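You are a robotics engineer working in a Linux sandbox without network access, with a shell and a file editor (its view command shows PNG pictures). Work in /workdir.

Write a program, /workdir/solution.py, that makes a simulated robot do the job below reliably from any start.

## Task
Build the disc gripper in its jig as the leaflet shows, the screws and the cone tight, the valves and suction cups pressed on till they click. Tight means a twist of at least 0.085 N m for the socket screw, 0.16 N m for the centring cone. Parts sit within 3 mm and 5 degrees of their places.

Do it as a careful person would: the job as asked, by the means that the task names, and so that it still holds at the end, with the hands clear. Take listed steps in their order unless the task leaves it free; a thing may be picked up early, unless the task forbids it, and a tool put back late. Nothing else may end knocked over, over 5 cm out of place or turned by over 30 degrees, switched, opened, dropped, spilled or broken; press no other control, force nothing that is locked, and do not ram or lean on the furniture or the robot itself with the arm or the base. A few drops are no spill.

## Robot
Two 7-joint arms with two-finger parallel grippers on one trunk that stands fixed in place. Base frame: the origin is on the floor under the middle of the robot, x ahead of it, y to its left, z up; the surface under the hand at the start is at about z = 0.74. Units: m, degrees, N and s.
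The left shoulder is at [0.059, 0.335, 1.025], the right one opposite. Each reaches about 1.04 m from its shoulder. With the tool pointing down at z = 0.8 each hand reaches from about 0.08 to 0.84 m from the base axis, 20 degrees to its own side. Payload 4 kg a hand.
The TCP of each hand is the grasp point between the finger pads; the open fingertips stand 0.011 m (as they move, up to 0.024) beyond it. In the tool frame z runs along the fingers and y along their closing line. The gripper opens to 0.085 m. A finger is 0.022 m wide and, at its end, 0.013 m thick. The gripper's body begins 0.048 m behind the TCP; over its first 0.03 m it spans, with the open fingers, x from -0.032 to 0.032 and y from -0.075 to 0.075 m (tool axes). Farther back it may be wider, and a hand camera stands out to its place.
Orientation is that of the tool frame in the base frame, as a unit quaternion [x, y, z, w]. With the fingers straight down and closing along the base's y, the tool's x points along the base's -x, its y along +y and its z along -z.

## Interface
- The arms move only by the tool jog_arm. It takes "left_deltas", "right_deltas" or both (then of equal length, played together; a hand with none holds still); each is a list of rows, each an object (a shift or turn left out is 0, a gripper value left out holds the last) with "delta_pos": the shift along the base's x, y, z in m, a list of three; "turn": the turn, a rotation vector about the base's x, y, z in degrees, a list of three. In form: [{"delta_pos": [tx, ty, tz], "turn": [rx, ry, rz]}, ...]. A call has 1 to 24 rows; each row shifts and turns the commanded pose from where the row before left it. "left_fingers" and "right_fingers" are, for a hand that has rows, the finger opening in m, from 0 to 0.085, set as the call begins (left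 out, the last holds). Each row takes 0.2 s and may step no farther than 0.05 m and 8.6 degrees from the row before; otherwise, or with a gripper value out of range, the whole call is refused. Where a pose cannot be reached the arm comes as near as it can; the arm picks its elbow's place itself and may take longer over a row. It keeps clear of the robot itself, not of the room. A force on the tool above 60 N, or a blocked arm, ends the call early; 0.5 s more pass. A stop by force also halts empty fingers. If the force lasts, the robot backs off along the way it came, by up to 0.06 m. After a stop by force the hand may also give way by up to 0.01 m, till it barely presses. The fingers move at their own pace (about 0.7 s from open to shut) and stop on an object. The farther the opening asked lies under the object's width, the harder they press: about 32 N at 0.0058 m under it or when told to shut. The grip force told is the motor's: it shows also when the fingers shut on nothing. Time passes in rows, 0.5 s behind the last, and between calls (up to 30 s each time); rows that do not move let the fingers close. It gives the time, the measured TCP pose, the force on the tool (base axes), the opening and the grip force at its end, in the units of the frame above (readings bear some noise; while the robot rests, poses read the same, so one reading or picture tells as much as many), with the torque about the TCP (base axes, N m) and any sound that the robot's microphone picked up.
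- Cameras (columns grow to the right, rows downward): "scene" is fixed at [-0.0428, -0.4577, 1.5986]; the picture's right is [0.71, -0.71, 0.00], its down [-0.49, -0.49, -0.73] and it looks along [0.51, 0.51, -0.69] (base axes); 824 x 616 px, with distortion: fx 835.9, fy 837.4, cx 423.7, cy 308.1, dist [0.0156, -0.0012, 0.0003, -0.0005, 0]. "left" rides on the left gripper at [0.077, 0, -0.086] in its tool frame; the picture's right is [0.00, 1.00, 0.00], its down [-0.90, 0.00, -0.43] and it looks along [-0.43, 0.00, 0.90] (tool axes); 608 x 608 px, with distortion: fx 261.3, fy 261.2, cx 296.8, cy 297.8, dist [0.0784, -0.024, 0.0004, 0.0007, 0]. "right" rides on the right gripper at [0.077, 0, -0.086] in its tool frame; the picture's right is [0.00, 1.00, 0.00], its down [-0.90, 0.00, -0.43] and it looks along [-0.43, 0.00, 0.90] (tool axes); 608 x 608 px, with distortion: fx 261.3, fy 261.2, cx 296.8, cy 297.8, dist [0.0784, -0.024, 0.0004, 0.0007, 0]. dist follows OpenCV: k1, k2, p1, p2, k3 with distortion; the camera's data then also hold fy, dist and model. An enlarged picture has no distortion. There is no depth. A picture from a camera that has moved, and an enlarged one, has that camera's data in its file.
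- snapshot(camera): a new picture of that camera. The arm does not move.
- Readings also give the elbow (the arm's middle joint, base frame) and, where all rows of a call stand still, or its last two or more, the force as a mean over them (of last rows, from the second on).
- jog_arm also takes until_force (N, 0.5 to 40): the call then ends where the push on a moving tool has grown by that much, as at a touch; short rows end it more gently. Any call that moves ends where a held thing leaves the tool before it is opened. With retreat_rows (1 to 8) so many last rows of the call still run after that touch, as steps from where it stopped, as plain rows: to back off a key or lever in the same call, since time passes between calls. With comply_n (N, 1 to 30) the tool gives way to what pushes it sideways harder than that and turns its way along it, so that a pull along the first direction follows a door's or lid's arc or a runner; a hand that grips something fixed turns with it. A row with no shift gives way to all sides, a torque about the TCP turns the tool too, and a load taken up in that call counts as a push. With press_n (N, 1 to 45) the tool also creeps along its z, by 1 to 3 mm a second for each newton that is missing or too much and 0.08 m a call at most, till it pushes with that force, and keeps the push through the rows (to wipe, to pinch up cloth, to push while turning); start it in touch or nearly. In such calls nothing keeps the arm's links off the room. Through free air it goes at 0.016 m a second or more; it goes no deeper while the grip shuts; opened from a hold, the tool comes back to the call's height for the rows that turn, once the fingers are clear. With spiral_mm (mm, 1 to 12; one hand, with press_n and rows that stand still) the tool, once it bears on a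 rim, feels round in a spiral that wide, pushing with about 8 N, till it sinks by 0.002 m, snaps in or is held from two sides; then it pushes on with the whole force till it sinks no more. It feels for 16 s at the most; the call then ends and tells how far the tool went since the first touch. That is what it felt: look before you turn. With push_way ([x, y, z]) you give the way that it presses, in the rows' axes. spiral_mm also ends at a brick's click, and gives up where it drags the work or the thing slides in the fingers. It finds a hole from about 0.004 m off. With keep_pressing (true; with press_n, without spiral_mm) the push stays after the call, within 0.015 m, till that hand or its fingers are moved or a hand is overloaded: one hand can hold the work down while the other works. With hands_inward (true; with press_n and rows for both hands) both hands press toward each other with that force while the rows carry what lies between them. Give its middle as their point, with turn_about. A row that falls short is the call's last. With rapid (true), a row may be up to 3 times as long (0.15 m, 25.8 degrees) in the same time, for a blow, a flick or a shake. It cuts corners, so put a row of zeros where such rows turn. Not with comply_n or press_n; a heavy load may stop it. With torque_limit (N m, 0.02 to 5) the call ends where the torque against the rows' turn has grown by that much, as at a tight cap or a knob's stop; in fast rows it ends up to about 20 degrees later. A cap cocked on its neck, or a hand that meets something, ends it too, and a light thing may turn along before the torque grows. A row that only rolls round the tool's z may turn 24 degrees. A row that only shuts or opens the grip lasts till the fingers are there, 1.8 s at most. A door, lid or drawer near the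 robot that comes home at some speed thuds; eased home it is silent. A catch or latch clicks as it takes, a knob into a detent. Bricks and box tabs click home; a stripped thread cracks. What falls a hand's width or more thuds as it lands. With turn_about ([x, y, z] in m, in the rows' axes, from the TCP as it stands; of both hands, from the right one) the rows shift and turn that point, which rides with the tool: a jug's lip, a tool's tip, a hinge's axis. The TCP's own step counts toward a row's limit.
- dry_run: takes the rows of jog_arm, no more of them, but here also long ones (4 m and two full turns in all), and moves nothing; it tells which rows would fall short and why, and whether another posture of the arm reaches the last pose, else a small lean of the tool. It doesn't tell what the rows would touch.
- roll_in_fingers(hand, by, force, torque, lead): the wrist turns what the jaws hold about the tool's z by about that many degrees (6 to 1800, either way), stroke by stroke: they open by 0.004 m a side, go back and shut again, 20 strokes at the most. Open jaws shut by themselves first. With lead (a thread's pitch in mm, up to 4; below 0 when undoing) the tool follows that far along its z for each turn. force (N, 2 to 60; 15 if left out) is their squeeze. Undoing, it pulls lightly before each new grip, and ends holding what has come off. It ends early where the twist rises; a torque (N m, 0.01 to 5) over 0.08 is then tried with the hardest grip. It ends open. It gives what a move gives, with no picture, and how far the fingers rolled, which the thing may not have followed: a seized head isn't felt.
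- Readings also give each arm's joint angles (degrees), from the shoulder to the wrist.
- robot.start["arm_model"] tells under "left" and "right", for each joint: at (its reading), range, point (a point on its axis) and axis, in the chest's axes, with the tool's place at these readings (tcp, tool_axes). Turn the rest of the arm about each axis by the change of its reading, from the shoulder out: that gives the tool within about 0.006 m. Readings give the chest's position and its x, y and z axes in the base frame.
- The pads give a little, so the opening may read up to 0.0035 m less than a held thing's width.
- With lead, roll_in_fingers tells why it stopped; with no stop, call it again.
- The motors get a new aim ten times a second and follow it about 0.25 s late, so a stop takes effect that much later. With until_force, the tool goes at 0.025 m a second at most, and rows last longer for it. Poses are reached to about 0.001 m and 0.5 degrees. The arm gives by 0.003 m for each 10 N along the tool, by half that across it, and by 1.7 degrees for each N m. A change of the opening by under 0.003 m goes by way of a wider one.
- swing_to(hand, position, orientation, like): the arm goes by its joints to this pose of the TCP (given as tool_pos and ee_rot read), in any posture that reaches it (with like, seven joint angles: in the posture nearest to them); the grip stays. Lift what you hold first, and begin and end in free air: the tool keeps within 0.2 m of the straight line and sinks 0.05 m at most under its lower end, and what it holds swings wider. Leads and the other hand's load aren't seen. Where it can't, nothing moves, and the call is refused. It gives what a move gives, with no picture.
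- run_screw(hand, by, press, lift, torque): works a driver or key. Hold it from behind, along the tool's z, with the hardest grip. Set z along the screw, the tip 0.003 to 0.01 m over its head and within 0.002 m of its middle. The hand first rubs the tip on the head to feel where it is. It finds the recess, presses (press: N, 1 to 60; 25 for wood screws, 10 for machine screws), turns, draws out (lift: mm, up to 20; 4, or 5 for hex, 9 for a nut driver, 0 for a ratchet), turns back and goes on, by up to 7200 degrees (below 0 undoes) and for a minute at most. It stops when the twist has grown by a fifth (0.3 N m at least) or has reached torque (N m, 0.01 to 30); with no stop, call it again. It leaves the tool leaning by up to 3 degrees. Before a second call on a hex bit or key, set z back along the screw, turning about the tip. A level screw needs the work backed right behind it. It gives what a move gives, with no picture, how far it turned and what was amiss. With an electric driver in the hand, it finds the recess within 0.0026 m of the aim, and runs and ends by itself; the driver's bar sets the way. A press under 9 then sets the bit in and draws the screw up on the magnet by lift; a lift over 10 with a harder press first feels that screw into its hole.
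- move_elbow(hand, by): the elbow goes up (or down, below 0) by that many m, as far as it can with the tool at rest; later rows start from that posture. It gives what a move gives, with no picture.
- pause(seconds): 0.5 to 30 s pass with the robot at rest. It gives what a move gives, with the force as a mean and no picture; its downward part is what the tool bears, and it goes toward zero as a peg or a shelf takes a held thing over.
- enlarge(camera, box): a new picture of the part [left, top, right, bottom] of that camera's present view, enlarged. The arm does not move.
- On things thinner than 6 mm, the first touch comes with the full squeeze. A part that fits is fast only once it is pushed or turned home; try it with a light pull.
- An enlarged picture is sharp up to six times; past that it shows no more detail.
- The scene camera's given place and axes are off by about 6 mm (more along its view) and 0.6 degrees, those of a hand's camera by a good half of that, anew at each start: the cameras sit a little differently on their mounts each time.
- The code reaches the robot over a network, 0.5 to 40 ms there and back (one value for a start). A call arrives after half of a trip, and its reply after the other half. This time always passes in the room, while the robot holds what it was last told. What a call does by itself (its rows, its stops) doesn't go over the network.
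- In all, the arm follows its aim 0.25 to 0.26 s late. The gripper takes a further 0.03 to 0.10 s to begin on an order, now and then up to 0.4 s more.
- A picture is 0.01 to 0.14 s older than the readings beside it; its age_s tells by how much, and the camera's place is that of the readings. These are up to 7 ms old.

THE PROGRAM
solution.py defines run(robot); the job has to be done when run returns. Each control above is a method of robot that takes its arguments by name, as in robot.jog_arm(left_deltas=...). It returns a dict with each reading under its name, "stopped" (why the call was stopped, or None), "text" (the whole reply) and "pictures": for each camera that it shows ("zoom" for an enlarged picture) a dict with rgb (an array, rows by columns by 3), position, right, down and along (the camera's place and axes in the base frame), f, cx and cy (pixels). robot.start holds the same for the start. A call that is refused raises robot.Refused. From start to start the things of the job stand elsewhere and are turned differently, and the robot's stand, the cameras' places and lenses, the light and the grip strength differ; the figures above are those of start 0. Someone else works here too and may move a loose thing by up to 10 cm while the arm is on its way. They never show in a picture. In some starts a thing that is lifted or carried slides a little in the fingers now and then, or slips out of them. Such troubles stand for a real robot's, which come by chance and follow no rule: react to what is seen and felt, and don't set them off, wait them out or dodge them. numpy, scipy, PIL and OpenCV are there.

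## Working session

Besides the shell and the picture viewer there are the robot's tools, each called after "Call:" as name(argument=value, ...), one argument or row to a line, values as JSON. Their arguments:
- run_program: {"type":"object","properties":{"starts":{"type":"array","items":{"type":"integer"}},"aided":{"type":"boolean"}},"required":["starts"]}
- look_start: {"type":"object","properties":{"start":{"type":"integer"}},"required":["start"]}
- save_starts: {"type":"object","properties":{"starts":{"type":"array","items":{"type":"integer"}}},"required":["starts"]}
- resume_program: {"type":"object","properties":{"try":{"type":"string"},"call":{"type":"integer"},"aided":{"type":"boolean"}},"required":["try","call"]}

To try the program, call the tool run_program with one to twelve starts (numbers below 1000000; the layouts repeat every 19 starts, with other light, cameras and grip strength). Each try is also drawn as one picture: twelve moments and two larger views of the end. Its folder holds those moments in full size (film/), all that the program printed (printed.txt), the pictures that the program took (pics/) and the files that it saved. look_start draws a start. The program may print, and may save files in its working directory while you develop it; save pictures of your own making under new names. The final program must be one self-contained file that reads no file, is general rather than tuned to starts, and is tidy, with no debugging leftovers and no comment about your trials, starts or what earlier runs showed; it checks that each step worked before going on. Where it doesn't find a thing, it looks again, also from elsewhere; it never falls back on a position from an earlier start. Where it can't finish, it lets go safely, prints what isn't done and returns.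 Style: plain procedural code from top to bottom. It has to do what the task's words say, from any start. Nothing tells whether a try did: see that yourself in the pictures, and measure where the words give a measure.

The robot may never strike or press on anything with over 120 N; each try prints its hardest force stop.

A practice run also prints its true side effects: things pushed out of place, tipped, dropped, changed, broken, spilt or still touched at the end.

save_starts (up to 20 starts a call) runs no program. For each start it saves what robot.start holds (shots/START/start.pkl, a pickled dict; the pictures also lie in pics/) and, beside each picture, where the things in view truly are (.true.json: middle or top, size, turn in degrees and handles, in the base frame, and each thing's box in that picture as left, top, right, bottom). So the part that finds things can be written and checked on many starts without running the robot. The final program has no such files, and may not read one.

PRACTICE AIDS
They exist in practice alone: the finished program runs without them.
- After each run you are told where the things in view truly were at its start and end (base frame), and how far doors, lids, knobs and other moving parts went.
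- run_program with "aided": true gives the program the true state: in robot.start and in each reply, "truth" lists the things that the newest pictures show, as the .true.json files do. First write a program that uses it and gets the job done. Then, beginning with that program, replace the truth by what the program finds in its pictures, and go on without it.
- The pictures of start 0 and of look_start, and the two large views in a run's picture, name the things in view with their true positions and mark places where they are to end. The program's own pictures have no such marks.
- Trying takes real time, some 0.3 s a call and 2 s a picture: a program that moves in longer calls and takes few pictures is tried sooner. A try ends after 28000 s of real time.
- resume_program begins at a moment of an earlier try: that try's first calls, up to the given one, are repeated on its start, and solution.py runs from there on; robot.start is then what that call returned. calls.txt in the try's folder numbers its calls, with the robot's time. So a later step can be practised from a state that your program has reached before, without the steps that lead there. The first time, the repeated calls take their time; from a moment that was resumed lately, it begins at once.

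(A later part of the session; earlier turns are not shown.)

```bash
cd /workdir && ls && wc -l p_*.py
```

```text
ba.py
build.py
d_log.py
d_truth.py
devlib.py
dv.py
e0.py
e1.py
e2.py
e3.py
e4.py
ed.py
kl.py
lib.py
lint.py
mk.sh
ml.py
mont.py
old_job.py
p_arm.py
p_draw.py
p_fit.py
p_head.py
p_job.py
p_parts.py
p_plan.py
p_scan.py
pics
rep.py
runs
shots
solution.py
st.py
start0
sv.py
t1.py
t2.py
t3.py
t4.py
t5.py
t6.py
t7.py
tr.sh
vt.py
x_key.py
x_state.py
x_survey.py
  193 p_arm.py
   60 p_draw.py
  192 p_fit.py
   76 p_head.py
  519 p_job.py
   56 p_parts.py
  129 p_plan.py
  195 p_scan.py
 1420 total
```

```bash
cd /workdir && cat p_job.py
```

```text
# ---------------------------------------------------------------- seeing a thing from close by

def middle_of(thing):
    return transform(thing.pose, [0, 0, thing.kind.height - min(thing.kind.height / 2, 0.015)])


def shapes_round(job, thing):
    """What may hide parts of the thing: the fingers and its neighbours."""
    for hand in job.hands:
        if hand.part:
            hand.part.pose = hand.pose @ hand.grip
    near = [(other.kind.drawing, other.pose) for other in job.things if other is not thing
            and np.linalg.norm(other.pose[:2, 3] - thing.pose[:2, 3]) < thing.kind.radius + other.kind.radius + 0.06]
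    return near + [(hand_shapes(hand.opening), hand.pose) for hand in job.hands
                   if np.linalg.norm(hand.pose[:2, 3] - thing.pose[:2, 3]) < 0.15]


def measure(job, hand, thing, reach=0.006, turn=4):
    """Looks at a standing thing and corrects its pose. Tells whether it was seen."""
    kind = thing.kind
    view = view_of(job, hand, middle_of(thing), np.hypot(kind.radius, min(kind.height, 0.05) / 3) + reach + 0.003)
    others = shapes_round(job, thing)
    turns = np.arange(-turn, turn + 0.1, 2) if kind.repeat else [0]
    guesses = [nudged(thing.pose, np.array([0, 0, z, 0, 0, yaw])) for yaw in turns for z in (-1.2 * MM, 1.2 * MM)]
    pose = search(view, kind.drawing, guesses, reach, others)
    pose, share = refine(view, kind.drawing, pose, [0.002, 0.002, 0.002, 0.2, 0.2, 2 if kind.repeat else 0.01], others)
    if kind.radius < 0.015 or kind.name == "key":
        sight = middle_of(thing) - view["pose"][:3, 3]
        pose = shifted(pose, sight * (thing.pose[2, 3] - pose[2, 3]) / sight[2])
    if share >= kind.match:
        thing.pose = pose
    return share >= kind.match


def measure_grip(job, hand, settled=True):
    """Looks at the part in the hand and corrects how it sits there. Tells whether it was seen."""
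    part, kind = hand.part, hand.part.kind
    view = view_of(job, hand, transform(hand.pose @ hand.grip, [0, 0, kind.height / 2]),
                   np.hypot(kind.radius, kind.height / 3) + 0.008)
    view["pose"] = hand.mount
    others = [(hand_shapes(hand.opening - MM), np.eye(4))]
    guesses = [shifted(hand.grip, [0, 0, z * MM]) for z in range(-2, 12, 2)]
    grip = search(view, kind.drawing, guesses, 0.004, others, level=False)
    grip, share = refine(view, kind.drawing, grip, [0.002, 0.002, 0.002, 1, 2, 3 if kind.repeat else 0.01], others)
    if kind.radius < 0.015:
        sight = unit(transform(grip, [0, 0, kind.height / 2]) - hand.mount[:3, 3])
        axis = 0 if settled else 2
        grip = shifted(grip, sight * (hand.grip[axis, 3] - grip[axis, 3]) / sight[axis])
    if share >= kind.match:
        hand.grip = grip
    part.pose = hand.pose @ hand.grip
    return share >= kind.match


# ---------------------------------------------------------------- choosing a grip

def open_width(kind, margin=0.013):
    return min(kind.width + margin, 0.083)


def grasps(kind, pose, lean):
    """Tool poses in which a hand may hold a part that stands in this pose, leaning about its closing line."""
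    pinch = transform(pose, [0, 0, kind.hold - 0.014 + (0.0015 if lean else 0)])
    first, step = {"plate": (0, 90), "key": (90, 180)}.get(kind.name, (0, 15))
    return [tool_pose(pinch, yaw_of(pose) + yaw) @ pose_of(turn=rotation([0, lean, 0])) @ pose_of([0, 0, -0.014])
            for yaw in range(first, 360, step)]


def viewpoint(kind, release):
    """Where the hand stops on its way to the release, to see both its part and the seat."""
    height = max(kind.gap, 0.055) if kind.back else kind.gap
    return shifted(release, UP * height - unit(release[:3, 0] * [1, 1, 0]) * kind.back)


def best_release(hand, kind, grip, target, points):
    """The room and the tool pose in which the hand can best set its part on the target."""
    best = (-np.inf, -np.inf, None)
    points = points[np.linalg.norm(points[:, :2] - target[:2, 3], axis=1) > min(kind.radius, 0.03) + 0.001]
    for yaw in range(0, 360, kind.repeat or 15):
        pose = target @ upright([0, 0, 0], yaw) @ inverse(grip)
        if within_reach(hand, pose, viewpoint(kind, pose)):
            room = clearance(points, pose, open_width(kind, 0.008))
            worth = min(room, 0.004) + 0.1 * min(room, 0.015) - 3e-6 * abs(abs(wrist_roll(hand, pose)) - 100)
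            best = max(best, (worth, room, pose), key=lambda option: option[0])
    return best[1:]


def plan(job, parts, targets, leans):
    """The part, hand, grasp and target that leave the most room at both ends, with the least lean."""
    options = []
    ends = obstacles(job, *parts)
    for lean in leans:
        for part, hand in product(parts, job.hands):
            points, releases = obstacles(job, part), {}
            for grasp in grasps(part.kind, part.pose, lean):
                hover = shifted(grasp, UP * HOVER)
                if not (within_reach(hand, grasp, hover) and in_sight(points, hover, middle_of(part))):
                    continue
                room = clearance(points, grasp, open_width(part.kind))
                for index, target in enumerate(targets):
                    if part.kind.repeat or index not in releases:
                        releases[index] = best_release(hand, part.kind, inverse(grasp) @ part.pose, target, ends)
                    end_room, release = releases[index]
                    if release is None:
                        continue
                    worth = (min(room, 0.003) + min(end_room, 0.003) + 0.2 * min(room, 0.012) + 0.1 * min(end_room, 0.012)
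                             - 1e-4 * abs(lean) - 3e-6 * abs(tool_yaw(hand, release) - tool_yaw(hand, grasp))
                             - 0.03 * sum(max(0, stretch(hand, pose) - 0.67) for pose in (grasp, release)))
                    options.append(SimpleNamespace(worth=worth, room=room, end_room=end_room, part=part, hand=hand,
                                                   grasp=grasp))
        if any(min(option.room, option.end_room) > 0.002 for option in options):
            break
    return max(options, key=lambda option: option.worth, default=None)


def free_spot(job, part):
    """A place on the bench, well clear of other things, that both hands reach."""
    room = ndimage.distance_transform_edt(job.ground) * CELL
    for point in obstacles(job, part)[::10]:
        room = np.minimum(room + 0.0, np.linalg.norm(BENCH[..., :2] - point[:2], axis=-1))
    far = np.max([np.linalg.norm(BENCH[..., :2] - hand.shoulder[:2], axis=-1) for hand in job.hands], 0)
    worth = np.minimum(room, part.kind.radius + 0.06) - 0.3 * np.maximum(far - 0.62, 0) - 0.01 * far
    return upright(BENCH[np.unravel_index(worth.argmax(), worth.shape)])


# ---------------------------------------------------------------- picking up and setting in

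def pick(job, hand, part, grasp):
    kind = part.kind
    grip = inverse(grasp) @ upright(part.pose[:3, 3], yaw_of(part.pose))
    travel(job, hand, shifted(grasp, UP * HOVER), open_width(kind))
    if not measure(job, hand, part):
        raise lost(job, part, "is not where it was")
    grasp = upright(part.pose[:3, 3], yaw_of(part.pose)) @ inverse(grip)
    move(job, hand, at_height(grasp, hand.pose[2, 3]), rest=0)
    if move(job, hand, grasp, until_force=6, rest=0):
        raise lost(job, part, "is in the way of the fingers")
    if not kind.repeat:
        lean = np.radians(180 - lean_of(grasp))
        gap = (grasp[2, 3] - part.pose[2, 3] - fingertip(hand.opening) * np.cos(lean) - 0.009 * np.sin(lean)
               - (0.009 if kind.name == "screw" else 0))
        if move(job, hand, shifted(hand.pose, -UP * (gap + 0.004)), step=0.001, until_force=3):
            move(job, hand, shifted(hand.pose, UP * gap), rest=0)
        else:
            move(job, hand, grasp, rest=0)
    if abs(set_fingers(job, hand, 0) - kind.width) > 0.004:
        set_fingers(job, hand, open_width(kind))
        raise lost(job, part, "is not between the fingers")
    hand.part, hand.grip = part, grip
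    if kind.name != "key":
        measure_grip(job, hand, settled=False)
    move(job, hand, shifted(hand.pose, UP * HOVER), step=0.012)


def line_up(job, hand, support, seats):
    """Brings the held part over one of the seats (poses in the support's frame), by what the camera shows of both.

    Gives that seat and the tool pose in which the part sits in it.
    """
    kind, points = hand.part.kind, obstacles(job)
    options = [(*best_release(hand, kind, hand.grip, support.pose @ seat, points), seat) for seat in seats]
    _, release, seat = max(options, key=lambda option: option[0])
    if release is None:
        raise Trouble(f"the {kind.name} cannot reach its place in this grip")
    seated = inverse(support.pose) @ release @ hand.grip
    travel(job, hand, viewpoint(kind, release))
    if kind.name != "key" and not measure_grip(job, hand):
        raise Trouble(f"the {kind.name} has shifted in the fingers")
    if not measure(job, hand, support):
        raise Trouble(f"the {support.kind.name} is not seen")
    release = support.pose @ seated @ inverse(hand.grip)
    move(job, hand, at_height(release, hand.pose[2, 3]), shifted(release, UP * kind.gap), step=0.015, rest=0)
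    return seat, release


def lower(job, hand, release):
    """Lowers the held part into its seat, feeling round for the opening if it bears on the rim."""
    kind = hand.part.kind
    move(job, hand, shifted(release, -UP * 0.004), step=0.002, until_force=4 if kind.radius < 0.02 else 8)
    if hand.pose[2, 3] - release[2, 3] > kind.entry:
        move(job, hand, rest=3, press_n=8, spiral_mm=3, push_way=[0, 0, -1])
    if hand.pose[2, 3] - release[2, 3] > kind.entry:
        raise Trouble(f"the {kind.name} does not go in")


def let_go(job, hand, pose):
    """Leaves the held part standing in the pose and draws the hand back."""
    part, hand.part = hand.part, None
    part.pose = pose
    set_fingers(job, hand, max(hand.opening, open_width(part.kind, 0.008)))
    move(job, hand, shifted(hand.pose, UP * HOVER), step=0.015)
    return part


def put_down(job, hand):
    """Stands the held thing in its place in the rack, or else on a free spot of the bench."""
    part = hand.part
    if part.home is not None:
        rack = named(job, "rack")[0]
        _, release = line_up(job, hand, rack, [part.home])
        lower(job, hand, release)
    else:
        _, release = best_release(hand, part.kind, hand.grip, free_spot(job, part), obstacles(job))
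        if release is None:
            raise Trouble(f"there is no place to put the {part.kind.name} down")
        travel(job, hand, shifted(release, UP * 0.02))
        move(job, hand, shifted(release, -UP * 0.006), step=0.002, until_force=4)
    check_seated(job, hand, let_go(job, hand, release @ hand.grip))


def fetch(job, name, targets, leans=LEANS):
    """Gives a hand that holds a part of this kind in a grip that suits one of the targets.

    A part that no hand can take straight there is first put down where both reach it.
    """
    for hand in job.hands:
        if hand.part:
            return hand
    parts = [thing for thing in named(job, name) if not thing.mounted]
    choice = plan(job, parts, targets, leans)
    if (choice is None or choice.room < 0) and parts[0].home is None:
        detour = plan(job, parts, [free_spot(job, parts[0])], LEANS)
        if detour and detour.room > 0:
            pick(job, detour.hand, detour.part, detour.grasp)
            put_down(job, detour.hand)
            choice = plan(job, parts, targets, leans)
    if choice is None:
        raise GiveUp(f"no hand can bring the {name} to its place")
    pick(job, choice.hand, choice.part, choice.grasp)
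    return choice.hand


# ---------------------------------------------------------------- the key

def tip_of(hand):
    return transform(hand.pose, hand.grip[:3, 3])


def hold_tip_at(hand, tip):
    """Notes where the key's tip is in the tool frame. The key swivels about the middle of its handle."""
    axis = unit(np.array([0, 0, tip[2] - 0.107]) - tip)
    hand.grip = pose_of(tip, rotation(np.degrees(np.cross(hand.grip[:3, 2], axis))) @ hand.grip[:3, :3])


def see_tip(hand, view, reach):
    """Corrects the place of the key's tip in the hand, across the fingers."""
    first = search(view, KEY_TIP, [hand.pose @ pose_of(hand.grip[:3, 3])], reach)
    seen, share = refine_from_round(view, KEY_TIP, first, 0.0013, [0.001, 0.001, 1e-5, 0.3, 0.3, 0.3])
    if share < 0.6:
        raise Trouble("the key's tip is not seen")
    hold_tip_at(hand, transform(inverse(hand.pose), seen[:3, 3]))


def key_at(hand, tip, yaw):
    """The tool pose that has the key upright with its tip at the point; at full stretch it leans toward the shoulder."""
    turn = rotation([0, 0, yaw]) @ DOWN @ rotation(np.degrees(np.cross(hand.grip[:3, 2], -UP)))
    inward = unit(np.cross(UP, hand.shoulder - tip))
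    for lean in np.arange(0, 8, 0.25):
        pose = pose_of(tip, rotation(inward * lean) @ turn) @ pose_of(-hand.grip[:3, 3])
        if stretch(hand, shifted(pose, UP * 0.01)) < ARM_LENGTH:
            break
    return pose


def yaw_for(hand, point, roll):
    """The tool's yaw that has the wrist at this roll over the point."""
    return roll + bearing(hand, point) + 160 * hand.sign


def gauge_key(job, hand, plate, screw):
    """Sets the key's tip lightly on a bare place of the plate beside the screw, to learn where it is in the hand."""
    outward = unit(transform(inverse(plate.pose), screw.pose[:3, 3]) * [1, 1, 0])
    place = rotation([0, 0, 45]) @ outward * 0.029 + UP * 0.008
    yaw = yaw_for(hand, plate.pose[:3, 3], 120)
    travel(job, hand, key_at(hand, transform(plate.pose, place) + UP * 0.03, yaw))
    if not measure(job, hand, plate):
        raise Trouble("the plate is not seen")
    see_tip(hand, view_of(job, hand, tip_of(hand), 0.025), 0.015)
    move(job, hand, key_at(hand, transform(plate.pose, place) + UP * 0.02, yaw), step=0.006, rest=0)
    if not move(job, hand, key_at(hand, transform(plate.pose, place) - UP * 0.012, yaw), step=0.002, until_force=4):
        raise Trouble("the key's tip touches nothing")
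    measure(job, hand, plate)
    sight = tip_of(hand) - transform(hand.pose, hand.mount[:3, 3])
    tip = tip_of(hand) + sight * (transform(plate.pose, place)[2] - tip_of(hand)[2]) / sight[2]
    hold_tip_at(hand, transform(inverse(hand.pose), tip))
    move(job, hand, key_at(hand, tip + UP * 0.02, yaw), step=0.01, rest=0)


def head_of(screw):
    return transform(screw.pose, [0, 0, 0.0219])


def recess_yaw(view, head):
    """The direction of a corner of the recess, from how far its dark reaches out along the rim that faces the camera."""
    sight = head - view["pose"][:3, 3]
    angles = np.arctan2(sight[1], sight[0]) + np.radians(np.arange(-90, 90, 2))
    rays = np.stack([np.cos(angles), np.sin(angles), 0 * angles], 1)
    pixels = project(view, head + MM * (rays[:, None] * np.linspace(2.4, 3.1, 8)[:, None] - 0.5 * UP)).astype(np.float32)
    dark = -np.log(cv2.remap(view["rgb"], pixels[..., 0], pixels[..., 1], cv2.INTER_LINEAR).mean(2) + 8).mean(1)
    dark -= ndimage.uniform_filter1d(dark, 30)
    return np.degrees(np.angle((dark * np.hanning(len(dark)) * np.exp(6j * angles)).sum())) / 6


def see_head(view, screw):
    """Corrects the screw's place and turn from a picture of its head."""
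    pose = search(view, SCREW_HEAD, [screw.pose], 0.004)
    pose, _ = refine_from_round(view, SCREW_HEAD, pose, 0.0007, [0.001, 0.001, 1e-5, 0.01, 0.01, 0.01])
    pose = upright(pose[:3, 3], recess_yaw(view, transform(pose, [0, 0, 0.0219])))
    pose, share = refine_from_round(view, SCREW_HEAD + HEXAGON, pose, 0.0003, [0.001, 0.001, 1e-5, 0.01, 0.01, 1])
    if share < 0.4:
        raise Trouble("the screw's head is not seen")
    screw.pose = upright(pose[:3, 3], recess_yaw(view, transform(pose, [0, 0, 0.0219])))


def aim_key(job, hand, screw):
    """Looks at key and recess. Gives the tool's yaw in which they are alike, with the wrist wound back."""
    first = yaw_for(hand, head_of(screw), 130)
    for _ in range(3):
        yaw = first + wrap(yaw_of(screw.pose) + 30 - first, 60)
        move(job, hand, key_at(hand, head_of(screw) + UP * 0.004, yaw) @ pose_of([-0.008, 0, 0]), step=0.01, rest=2)
        view, before = view_of(job, hand, head_of(screw), 0.02), tip_of(hand)
        see_tip(hand, view, 0.006)
        if np.linalg.norm(tip_of(hand) - before) > 0.0015:
            raise Trouble("the key has shifted in the fingers")
        see_head(view, screw)
        twist = wrap(yaw_of(screw.pose) + 30 - yaw, 60)
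        if abs(twist) < 12:
            break
    return yaw + twist


def engage(job, hand, screw):
    """Puts the key's tip into the screw's recess. How hard it then bears tells whether it went in."""
    for _ in range(5):
        yaw = aim_key(job, hand, screw)
        move(job, hand, key_at(hand, head_of(screw) + UP * 0.002, yaw), step=0.004)
        move(job, hand, shifted(hand.pose, -UP * (0.002 + RECESS + 2 * GIVE)), step=0.0015, rest=4)
        push = job.reply[hand.side + "_force"][2]
        if push < 6:
            screw.pose = shifted(screw.pose, UP * (push - 2) * GIVE / 2)
            return
        move(job, hand, shifted(hand.pose, UP * 0.009), step=0.003, rest=0)
    raise Trouble("the key finds no recess")


def turn_key(job, hand, angle, **options):
    """Turns the key about its shaft and follows the thread. Tells whether the twist has stopped it."""
    tip, axis = tip_of(hand), (hand.pose @ hand.grip)[:3, 2]
    poses = [pose_of(tip + axis * LEAD * turn / 360, rotation(axis * turn)) @ pose_of(-tip) @ hand.pose
             for turn in np.linspace(0, angle, int(abs(angle) / 7.5) + 2)[1:]]
    return move(job, hand, *poses, **options)


def pull_up(job, hand):
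    """Turns the key on by small steps. Tells whether the screw has come tight."""
    for _ in range(14):
        if wrist_roll(hand, hand.pose) > -165:
            turn_key(job, hand, -2.5, rest=3)
            if job.reply[hand.side + "_wrist_torque"][2] >= SCREW_TORQUE:
                return True
    return False


# ---------------------------------------------------------------- the steps of the leaflet

def check_seated(job, hand, part):
    """Makes sure that a part that was let go stands where it was put, if need be by a look from elsewhere."""
    place = part.pose
    for attempt in range(3):
        if attempt:
            yaw = tool_yaw(hand, hand.pose) - np.sign(wrist_roll(hand, hand.pose)) * 50
            travel(job, hand, drawn_in(hand, tool_pose(hand.pose[:3, 3] + UP * 0.015, yaw), np.inf))
        if measure(job, hand, part) and (np.abs(difference(part.pose, place)[:3]) < [0.005, 0.005, 0.003]).all():
            return
        part.pose = place
    raise lost(job, part, "does not stand where it was put")


def set_in(job, name, support, seats, fasten=None, leans=LEANS):
    """Sets one part of this kind into one of the seats, which is then taken off the list."""
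    hand = fetch(job, name, [support.pose @ seat for seat in seats], leans)
    seat, release = line_up(job, hand, support, seats)
    pose = release @ hand.grip
    lower(job, hand, release)
    if fasten:
        fasten(job, hand)
    part = let_go(job, hand, pose)
    check_seated(job, hand, part)
    part.mounted = True
    seats[:] = [other for other in seats if other is not seat]


def press_home(job, hand):
    """Presses the held part down, harder and harder, till it clicks."""
    for force in (12, 20, 30, 40):
        if "snap" not in job.reply["text"]:
            move(job, hand, rest=8, press_n=force, push_way=[0, 0, -1])
    if "snap" not in job.reply["text"]:
        raise Trouble(f"the {hand.part.kind.name} does not click home")


def spin_tight(job, hand):
    """Screws the held cone down with the fingers."""
    for _ in range(6):
        reply = command(job, hand, "roll_in_fingers", hand=hand.side, by=1800, force=15, torque=CONE_TORQUE, lead=1.0)
        if "torque" in (reply["stopped"] or ""):
            return
    let_go(job, hand, hand.pose @ hand.grip)
    raise GiveUp("the cone does not come tight")


def tighten(job, plate, screw):
    """Drives the screw down with the key, stroke by stroke, till it is tight."""
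    hand = fetch(job, "key", [named(job, "key")[0].pose], (0,))
    gauge_key(job, hand, plate, screw)
    if hand.grip[2, 3] > 0.114:
        put_down(job, hand)
        raise Trouble("the key needs a fresh grip")
    for _ in range(14):
        engage(job, hand, screw)
        start = wrist_roll(hand, hand.pose)
        tight = turn_key(job, hand, -150 - start, torque_limit=0.1) and pull_up(job, hand)
        turned = wrist_roll(hand, hand.pose) - start
        screw.pose = screw.pose @ upright(UP * LEAD * turned / 360, turned)
        screw.pose = at_height(screw.pose, max(screw.pose[2, 3], plate.pose[2, 3] - 0.0085))
        turn_key(job, hand, 4, rest=0)
        move(job, hand, shifted(hand.pose, UP * 0.01), step=0.003, rest=0)
        if tight:
            if screw.pose[2, 3] > plate.pose[2, 3] - 0.005:
                raise GiveUp("a screw has seized before its head is down")
            return
    raise Trouble("the screw does not come tight")


def return_key(job, plate):
    hand = fetch(job, "key", [named(job, "key")[0].pose], (0,))
    gauge_key(job, hand, plate, named(job, "screw")[0])
    put_down(job, hand)


def lift_clear(job):
    for hand in job.hands:
        if hand.pose[2, 3] < 0.95:
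            move(job, hand, shifted(hand.pose, UP * 0.02), drawn_in(hand, shifted(hand.pose, UP * HOVER), np.inf), step=0.012)


def insist(job, step, *arguments):
    """Runs a step. After a mishap it gets the hands clear, finds again what was lost, and runs the step again."""
    for attempt in range(10):
        try:
            if attempt:
                lift_clear(job)
                look_again(job)
            return step(job, *arguments)
        except Trouble as trouble:
            print(f"Trying again, as {trouble}.")
    raise GiveUp("a step keeps failing")


def fill(job, name, support, places, height, fasten=None, leans=LEANS):
    seats = [upright(np.r_[place, height] * MM) for place in places]
    while seats:
        insist(job, set_in, name, named(job, support)[0], seats, fasten, leans)


def get_ready(job):
    for hand in job.hands:
        move(job, hand, parked(hand), fingers=0.03)
        calibrate(job, hand)
    survey(job)


def mount_screws(job):
    block, plate = named(job, "block")[0], named(job, "plate")[0]
    threads = transform(inverse(plate.pose) @ block.pose, [(-0.019, 0, 0), (0.019, 0, 0)])[:, :2] / MM
    fill(job, "screw", "plate", [min(spokes(19), key=lambda at: np.linalg.norm(at - thread)) for thread in threads], -1.7)
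    for screw in named(job, "screw"):
        insist(job, tighten, plate, screw)
    insist(job, return_key, plate)


def stand_down(job):
    """Puts down whatever a hand still holds, and parks both hands."""
    for hand in job.hands:
        for _ in range(3):
            try:
                lift_clear(job)
                if hand.part:
                    put_down(job, hand)
                travel(job, hand, parked(hand))
                break
            except Trouble as trouble:
                print(f"While clearing the hands, {trouble}.")


STEPS = [
    ("find the parts", lambda job: insist(job, get_ready)),
    ("set the block into the jig", lambda job: insist(job, set_in, "block", named(job, "jig")[0], [upright(UP * 0.025, 90)])),
    ("set the plate on the block", lambda job: fill(job, "plate", "block", [(0, 0)], 38)),
    ("screw the plate down and put the key back", mount_screws),
    ("screw the cone on", lambda job: fill(job, "cone", "plate", [(0, 0)], 8, spin_tight, (0,))),
    ("press the valves on", lambda job: fill(job, "valve", "plate", NIPPLES, 8, press_home)),
    ("set the springs on the posts", lambda job: fill(job, "spring", "plate", POSTS, 8)),
    ("press the cups on", lambda job: fill(job, "cup", "plate", POSTS, 30, press_home))]


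def run(robot):
    job = SimpleNamespace(robot=robot, reply=robot.start, things=[], wall=np.zeros((0, 3)),
                          ground=np.zeros(BENCH.shape[:2], bool), last_seen=np.array([0.55, 0, TABLE]),
                          hands=[new_hand(robot.start, side) for side in ("left", "right")])
    for done, (_, step) in enumerate(STEPS):
        try:
            step(job)
        except GiveUp as reason:
            print(f"Stopped, as {reason}. Still to do: " + "; ".join(what for what, _ in STEPS[done:]) + ".")
            break
    stand_down(job)
```

```bash
cd /workdir && cat p_head.py p_draw.py p_parts.py p_arm.py
```

```text
"""Builds the disc gripper in its jig with two arms and their hand cameras.

Lengths are in metres and angles in degrees, except in the part drawings, which are in millimetres.
A pose is a 4 x 4 matrix in the base frame.
"""
from dataclasses import dataclass
from itertools import product
from types import SimpleNamespace

import cv2
import numpy as np
from scipy import ndimage
from scipy.spatial.transform import Rotation

MM = 0.001
UP = np.array([0.0, 0.0, 1.0])


# ---------------------------------------------------------------- poses

def pose_of(position=(0, 0, 0), turn=None):
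    pose = np.eye(4)
    pose[:3, 3] = position
    if turn is not None:
        pose[:3, :3] = turn
    return pose


def rotation(vector):
    return Rotation.from_rotvec(np.asarray(vector, float), degrees=True).as_matrix()


def rotation_vector(turn):
    return Rotation.from_matrix(turn).as_rotvec(degrees=True)


def upright(position, yaw=0.0):
    return pose_of(position, rotation([0, 0, yaw]))


def shifted(pose, shift):
    return pose_of(pose[:3, 3] + shift, pose[:3, :3])


def nudged(pose, change):
    """The pose shifted by change[:3] and turned about its own origin by change[3:]."""
    return pose_of(pose[:3, 3] + change[:3], rotation(change[3:]) @ pose[:3, :3])


def difference(pose, origin):
    return np.r_[pose[:3, 3] - origin[:3, 3], rotation_vector(pose[:3, :3] @ origin[:3, :3].T)]


def transform(pose, points):
    return np.asarray(points, float) @ pose[:3, :3].T + pose[:3, 3]


def inverse(pose):
    return pose_of(-pose[:3, :3].T @ pose[:3, 3], pose[:3, :3].T)


def unit(vectors):
    return vectors / (np.linalg.norm(vectors, axis=-1, keepdims=True) + 1e-12)


def wrap(angle, period=360.0):
    return (angle + period / 2) % period - period / 2


def yaw_of(pose):
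    return np.degrees(np.arctan2(-pose[0, 1], pose[1, 1]))


def lean_of(pose):
    return np.degrees(np.arccos(np.clip(pose[2, 2], -1, 1)))


# ---------------------------------------------------------------- drawings of the parts (mm)

def stencil(polygon):
    """A raster of the polygon's inside, for quick tests of what a solid hides."""
    polygon = np.asarray(polygon, float)
    cell = max(0.1, np.ptp(polygon, axis=0).max() / 600)
    low = polygon.min(0) - 3 * cell
    width, height = (np.ptp(polygon, axis=0) / cell).astype(int) + 7
    mask = np.zeros((height, width), np.uint8)
    cv2.fillPoly(mask, [np.round((polygon - low) / cell).astype(np.int32)], 1)
    return cv2.erode(mask, np.ones((5, 5), np.uint8)) > 0, low, cell


def lathe(profile, at=(0, 0), rings=None):
    """A turned solid from (radius, z) points, bottom up; rings lists the points that show as edges."""
    profile = np.array(profile, float)
    section = np.vstack([profile, profile[::-1] * [-1, 1]])
    return {"profile": profile, "at": np.array(at, float), "stencil": stencil(section),
            "rings": profile if rings is None else profile[list(rings)]}


def prism(corners, bottom, top, edges="top bottom sides"):
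    return {"corners": np.array(corners, float), "bottom": bottom, "top": top, "edges": edges,
            "stencil": stencil(corners)}


def oblong(size_x, size_y, at=(0, 0)):
    return np.array([(1, 1), (-1, 1), (-1, -1), (1, -1)]) * [size_x / 2, size_y / 2] + at


def hole(radius, z, at=(0, 0)):
    return {"rings": np.array([(radius, z)], float), "at": np.array(at, float)}


def pocket(corners, z):
    return {"corners": np.array(corners, float), "bottom": z, "top": z, "edges": "top"}


def spokes(radius, first=0, count=4):
    angles = np.radians(first + np.arange(count) * 360 / count)
    return radius * np.stack([np.cos(angles), np.sin(angles)], 1)


def peg(radius, bottom, top, at, chamfer=1.0):
    return lathe([(radius, bottom), (radius, top - chamfer), (radius - chamfer, top)], at, rings=[2])



def strokes(*ends, pieces=1):
    """Straight edges, each of which counts at least as many times as it has pieces."""
    marks = [np.linspace(a, b, pieces + 1) for a, b in ends]
    return {"lines": [line for points in marks for line in zip(points, points[1:])]}


def rounded_box(size, middle, radius):
    """A box with rounded edges, of which only the outline shows."""
    signs = np.array([(x, y, z) for x in (-1, 1) for y in (-1, 1) for z in (-1, 1)])
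    bulges = radius * unit(np.array([(x, y, z) for x in (0, 1) for y in (0, 1) for z in (0, 1)][1:], float))
    return {"hull": (signs[:, None] * (np.array(size) / 2 - radius + bulges)).reshape(-1, 3) + middle}


JIG = [pocket(oblong(25.1, 37.1), 41), prism(oblong(56.2, 68.3), 26, 41, "top"),
       prism(oblong(78.3, 98.2), 0, 26, "top"), prism(oblong(23.3, 145.9), 0, 7.2, "top"),
       hole(4.4, 10.1, (0, 62)), hole(4.4, 10.1, (0, -62))]
RACK = [lathe([(11.9, 33), (11.9, 60.3)], rings=[1]), hole(4.7, 60.3), prism(oblong(40, 159, (0, 44.5)), 0, 33, "top"),
        prism(oblong(23.2, 202, (0, 44.5)), 0, 6, "top"), hole(4.6, 9, (0, -46.8)), hole(4.6, 9, (0, 135.8)),
        hole(3.25, 33, (0, 64.5)), hole(3.25, 33, (0, 104.5))]
KEY = [rounded_box((16, 70, 20), (0, 0, 107), 5), prism(oblong(15, 68), 98, 116, ""),
       lathe([(2.6, 0.6), (2.6, 97)], rings=[0])]
TIP_CORNERS = np.c_[spokes(2.85, -90, 6)[:4], np.full(4, -0.15)]
KEY_TIP = [strokes(*zip(TIP_CORNERS, TIP_CORNERS[1:]), pieces=16), strokes(*zip(TIP_CORNERS, TIP_CORNERS - [0, 0, 6]))]
BLOCK = ([lathe([(28.05, 17.8), (28.05, 38)]), prism(oblong(36, 24), 0, 16, "")]
         + [peg(3, 38, 50.4, at, 1.07) for at in spokes(19.05, 90, 2)]
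         + [hole(2.93, 38, at) for at in spokes(19.05, 0, 2)])
PLATE_OUTLINE = [rotation([0, 0, 45 + 90 * quarter])[:2, :2] @ corner for quarter in range(4)
                 for corner in [(24.05, -24.05), (32, -11.05), (74, -11.05), (81.8, -7.8), (85, 0), (81.8, 7.8),
                                (74, 11.05), (32, 11.05)]]
NIPPLES, POSTS = spokes(45, 45), spokes(74, 45)
PLATE = ([prism(PLATE_OUTLINE, 0, 8, "top"), peg(3.45, 8, 21.8, (0, 0), 0.5)] + [hole(3.27, 8, at) for at in spokes(19)]
         + [peg(2.93, 8, 17.5, at, 0.7) for at in NIPPLES] + [peg(3.95, 8, 38.4, at) for at in POSTS])
SCREW = [lathe([(3.05, 0), (3.05, 15.86), (4.88, 15.86), (4.88, 21.5), (4.63, 21.9)], rings=[2, 4]), hole(3.28, 21.9)]
SCREW_HEAD = [lathe([(4.88, 15.86), (4.88, 21.5), (4.63, 21.9)], rings=[1, 2]), hole(3.28, 21.9)]
HEXAGON = [strokes(*zip(*(np.c_[spokes(2.95, first, 6), np.full(6, 21.4)] for first in (0, 60))), pieces=4)]
CONE = [lathe([(11, 0), (11, 17.8), (18.78, 17.8), (18.78, 30), (18.16, 31.1), (5.47, 48.55)], rings=[2, 4, 5])]
VALVE = [lathe([(7, 1), (7, 10.85), (7.53, 11.15), (7.53, 23.2), (6.76, 24.4)], rings=[0, 2, 4])]
SPRING = [lathe([(6.6, 1.5), (6.6, 21.35)]), hole(5.12, 21.65)]
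CUP = [lathe([(8, 0), (8, 9.5), (12.53, 12.5), (8.3, 16.3), (13, 21.95), (12.7, 22.4), (5.2, 16.25)], rings=[0, 2, 4]),
       hole(4.2, 16.55)]


def kind_of(name, drawing, tint, count, repeat=0, match=0.6, **lengths):
    """What the program knows of one kind of thing.

    repeat: the turn after which it looks the same (0 if round).
    match: the share of its edges that a picture must show for it to count as seen.
    width: across the grip. hold: the TCP's height over its foot.
    gap: how high over its seat it is lined up. back: how far the hand steps back there to see past it.
    entry: if it bears higher than this over its seat, it has missed the opening.
    """
    lengths = {name: length * MM for name, length in {"back": 0, **lengths}.items()}
    return SimpleNamespace(name=name, drawing=drawing, tint=tint, count=count, repeat=repeat, match=match, **lengths)


KINDS = {kind.name: kind for kind in [
    kind_of("jig", JIG, "grey", 1, 180, 0.5, radius=75, height=40),
    kind_of("rack", RACK, "grey", 1, 360, 0.5, radius=60, height=60),
    kind_of("key", KEY, "yellow", 1, 360, 0.3, radius=36, height=117, width=16, hold=101, gap=55, entry=20),
    kind_of("block", BLOCK, "blue", 1, 180, radius=28, height=50, width=56, hold=41, gap=24, back=35, entry=8),
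    kind_of("plate", PLATE, "grey", 1, 90, 0.5, radius=85, height=38, width=68, hold=19.5, gap=20, back=40, entry=6),
    kind_of("screw", SCREW, "grey", 2, 0, 0.35, radius=5, height=22, width=10, hold=36, gap=18, back=50, entry=7),
    kind_of("cone", CONE, "grey", 1, 0, 0.5, radius=19, height=48, width=37, hold=36, gap=22, back=50, entry=9),
    kind_of("valve", VALVE, "red", 4, 0, 0.5, radius=7.5, height=24, width=14.8, hold=29, gap=17, back=55, entry=6),
    kind_of("spring", SPRING, "grey", 4, 0, 0.33, radius=7, height=22, width=13.7, hold=28, gap=37, back=50, entry=8),
    kind_of("cup", CUP, "orange", 4, 0, 0.5, radius=13, height=22, width=25, hold=29, gap=18, back=50, entry=6)]}
IN_RACK = [("key", upright([0, 0, 0.025])), ("screw", upright([0, 0.0645, 0.024])), ("screw", upright([0, 0.1045, 0.024]))]


# ---------------------------------------------------------------- moving the arms

TABLE = 0.74
DOWN = rotation([0, 180, 0])
CAMERA_MOUNT = pose_of([0.0766, 0, -0.0866], rotation([0, -25.5, 0]) @ rotation([0, 0, 90]))
LENS = np.array([[261.3, 0, 296.8], [0, 261.2, 297.8], [0, 0, 1]])
DISTORTION = np.array([0.0784, -0.024, 0.0004, 0.0007, 0])
READING_NOISE = 0.7 * MM
WRIST_TO_TCP = 0.3095
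ARM_LENGTH = 0.724
HOVER = 0.045
LEANS = (0, 12, -12, 24, -24)
GIVE = 0.00055
RECESS = 0.0043
LEAD = 0.001
SCREW_TORQUE = 0.16
CONE_TORQUE = 0.25


class Trouble(Exception):
    """A step did not go as planned, and may be tried again."""


class GiveUp(Exception):
    """The job cannot be finished."""


def lost(job, part, what):
    """Strikes the part off the list of known things, so that it is looked for again. Gives the trouble to raise."""
    job.things.remove(part)
    job.last_seen = part.pose[:3, 3]
    return Trouble(f"the {part.kind.name} {what}")


def tool_pose(position, yaw, lean=(0, 0, 0)):
    return pose_of(position, rotation(lean) @ rotation([0, 0, yaw]) @ DOWN)


def tool_lean(pose):
    return unit(np.cross(-UP, pose[:3, 2])) * (180 - lean_of(pose))


def bearing(hand, position):
    return np.degrees(np.arctan2(position[1] - hand.shoulder[1], position[0] - hand.shoulder[0]))


def wrist_roll(hand, pose):
    """How far the tool is turned from the middle of the wrist's travel."""
    yaw = yaw_of(pose_of(turn=rotation(-tool_lean(pose)) @ pose[:3, :3]))
    return wrap(yaw - bearing(hand, pose[:3, 3] - WRIST_TO_TCP * pose[:3, 2]) - 160 * hand.sign)


def tool_yaw(hand, pose):
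    """The tool's yaw, counted on through the wrist's travel."""
    return wrist_roll(hand, pose) + bearing(hand, pose[:3, 3] - WRIST_TO_TCP * pose[:3, 2]) + 160 * hand.sign


def stretch(hand, pose):
    return np.linalg.norm(pose[:3, 3] - WRIST_TO_TCP * pose[:3, 2] - hand.shoulder)


def read_pose(reply, side):
    return pose_of(reply[side + "_tool_pos"], Rotation.from_quat(reply[side + "_ee_rot"]).as_matrix())


def new_hand(reply, side):
    sign = 1 if side == "left" else -1
    return SimpleNamespace(side=side, sign=sign, shoulder=np.array([0.06, 0.33 * sign, 1.025]), mount=CAMERA_MOUNT,
                           pose=read_pose(reply, side), doubt=READING_NOISE, pictured=False,
                           opening=reply[side + "_opening"], part=None, grip=None)


def blend_in(hand, measured):
    """Weighs a noisy reading against where the hand was sent."""
    change = difference(measured, hand.pose)
    if np.linalg.norm(change[:3]) > 4.5 * MM or np.linalg.norm(change[3:]) > 0.8:
        hand.doubt = 0.01
    if hand.doubt > READING_NOISE:
        gain = hand.doubt ** 2 / (hand.doubt ** 2 + READING_NOISE ** 2)
        hand.pose = nudged(hand.pose, gain * change)
        hand.doubt *= np.sqrt(1 - gain)


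def command(job, hand, control, doubt=0.01, /, **arguments):
    """Runs one of the robot's controls and takes in the hand's readings."""
    try:
        job.reply = getattr(job.robot, control)(**arguments)
    except job.robot.Refused as refusal:
        hand.pose = read_pose(job.reply, hand.side)
        raise Trouble(f"the robot refused a move: {refusal}")
    reading = read_pose(job.reply, hand.side)
    if job.reply["stopped"] and "until_force" in arguments:
        hand.pose = shifted(hand.pose, UP * (reading[2, 3] - hand.pose[2, 3]))
    hand.doubt = np.hypot(hand.doubt, doubt)
    blend_in(hand, reading)
    hand.opening, hand.pictured = job.reply[hand.side + "_opening"], False
    if hand.part and hand.opening < hand.part.kind.width - 0.005:
        part, hand.part = hand.part, None
        part.pose = hand.pose @ hand.grip
        raise lost(job, part, "has slipped from the fingers")
    return job.reply


def poses_between(hand, start, end, shares):
    yaws = tool_yaw(hand, start), tool_yaw(hand, end)
    if np.linalg.norm(difference(end, start)[3:]) < 20 and abs(wrist_roll(hand, start)) > 170:
        yaws = yaws[0], yaws[0] + wrap(yaws[1] - yaws[0])
    return [tool_pose((1 - s) * start[:3, 3] + s * end[:3, 3], (1 - s) * yaws[0] + s * yaws[1],
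                      (1 - s) * tool_lean(start) + s * tool_lean(end)) for s in shares]


def rows_through(hand, corners, step):
    """Rows that lead through the poses, easing in and out of each leg."""
    poses = [hand.pose]
    for end in corners:
        sketch = poses_between(hand, poses[-1], end, np.linspace(0, 1, 5))
        legs = np.array([difference(b, a) for a, b in zip(sketch, sketch[1:])])
        size = 4 * max(np.linalg.norm(legs[:, :3], axis=1).max() / step, np.linalg.norm(legs[:, 3:], axis=1).max() / 8)
        count = int(np.ceil(size))
        paces = np.r_[0.5, np.ones(count - 1), 0.5] if count > 2 else np.ones(count)
        poses += poses_between(hand, poses[-1], end, np.cumsum(paces) / max(paces.sum(), 1))
    return [difference(b, a) for a, b in zip(poses, poses[1:])]


def move(job, hand, *corners, step=0.035, fingers=None, rest=1, **options):
    """Moves through the poses in straight lines. Tells whether a touch that it felt for has stopped it."""
    changes = rows_through(hand, corners, step) + [np.zeros(6)] * rest
    if fingers is not None:
        options[hand.side + "_fingers"] = float(fingers)
    for first in range(0, len(changes), 24):
        batch = changes[first:first + 24]
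        for change in batch:
            hand.pose = nudged(hand.pose, change)
        way = sum(0.004 * np.linalg.norm(c[:3]) + 1e-5 * np.linalg.norm(c[3:]) for c in batch)
        options[hand.side + "_deltas"] = [{"delta_pos": c[:3].tolist(), "turn": c[3:].tolist()} for c in batch]
        if command(job, hand, "jog_arm", 0.01 if "press_n" in options else way + 0.1 * MM, **options)["stopped"]:
            if not options.keys() & {"until_force", "press_n", "torque_limit"}:
                raise Trouble(f"the {hand.side} arm was stopped: {job.reply['stopped']}")
            return True
    return False


def set_fingers(job, hand, opening):
    move(job, hand, fingers=opening, rest=5)
    return hand.opening


# ---------------------------------------------------------------- looking with a hand's camera

def enlarged(job, hand, box):
    picture = job.robot.enlarge(camera=hand.side, box=[int(round(v)) for v in box])["pictures"]["zoom"]
    if not hand.pictured:
        axes = np.array([picture[name] for name in ("right", "down", "along")]).T
        blend_in(hand, pose_of(picture["position"], Rotation.from_matrix(axes).as_matrix()) @ inverse(CAMERA_MOUNT))
        hand.pictured = True
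    return {"rgb": np.asarray(picture["rgb"]), "f": picture["f"], "centre": np.array([picture["cx"], picture["cy"]]),
            "pose": hand.pose @ hand.mount}


def view_of(job, hand, point, radius):
    """An enlarged picture of what lies within the radius of the point."""
    local = transform(inverse(hand.pose @ hand.mount), point)
    pixel = cv2.projectPoints(local[None], np.zeros(3), np.zeros(3), LENS, DISTORTION)[0].ravel()
    half = np.clip(LENS[0, 0] * radius / local[2], 50, 300)
    u, v = np.clip(pixel, half, 608 - half)
    return enlarged(job, hand, (u - half, v - half, u + half, v + half))


def pad_edges(opening):
    """The sharp edges of both finger pads, in the tool frame (mm)."""
    ends = []
    for side in (-1, 1):
        face, joint, back = (side * (opening / 2 + depth) for depth in (0.08, 1.66, 6.72))
        ends += [((11, y, -12.7), (11, y, 18)) for y in (face, joint, back)]
        ends += [((11, face, -13.7), (11, back, -13.7)), ((10, face, -13.7), (-10, face, -13.7)),
                 ((-11, face, -13.7), (-11, joint + side, -13.7)), ((-11, face, -12.7), (-11, face, 18)),
                 ((10, face + side / 2, 21.96), (10, back - side / 2, 21.96))]
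    return [strokes(*ends)]


def calibrate(job, hand):
    """Finds how the camera really sits on the hand, from a picture of the hand's own pads."""
    set_fingers(job, hand, 0.03)
    view = view_of(job, hand, transform(hand.pose, [0, 0, 0.003]), 0.029)
    view["pose"] = CAMERA_MOUNT
    pads = pad_edges(30.26)
    depths = [pose_of(CAMERA_MOUNT[:3, 2] * depth * MM) for depth in range(-9, 10)]
    seen, share = refine(view, pads, search(view, pads, depths, 0.009, level=False), [0.003] * 3 + [0.5] * 3)
    if share > 0.8:
        hand.mount = pose_of(turn=rotation([0, -0.12, 0])) @ inverse(seen) @ CAMERA_MOUNT
    return share > 0.8
```

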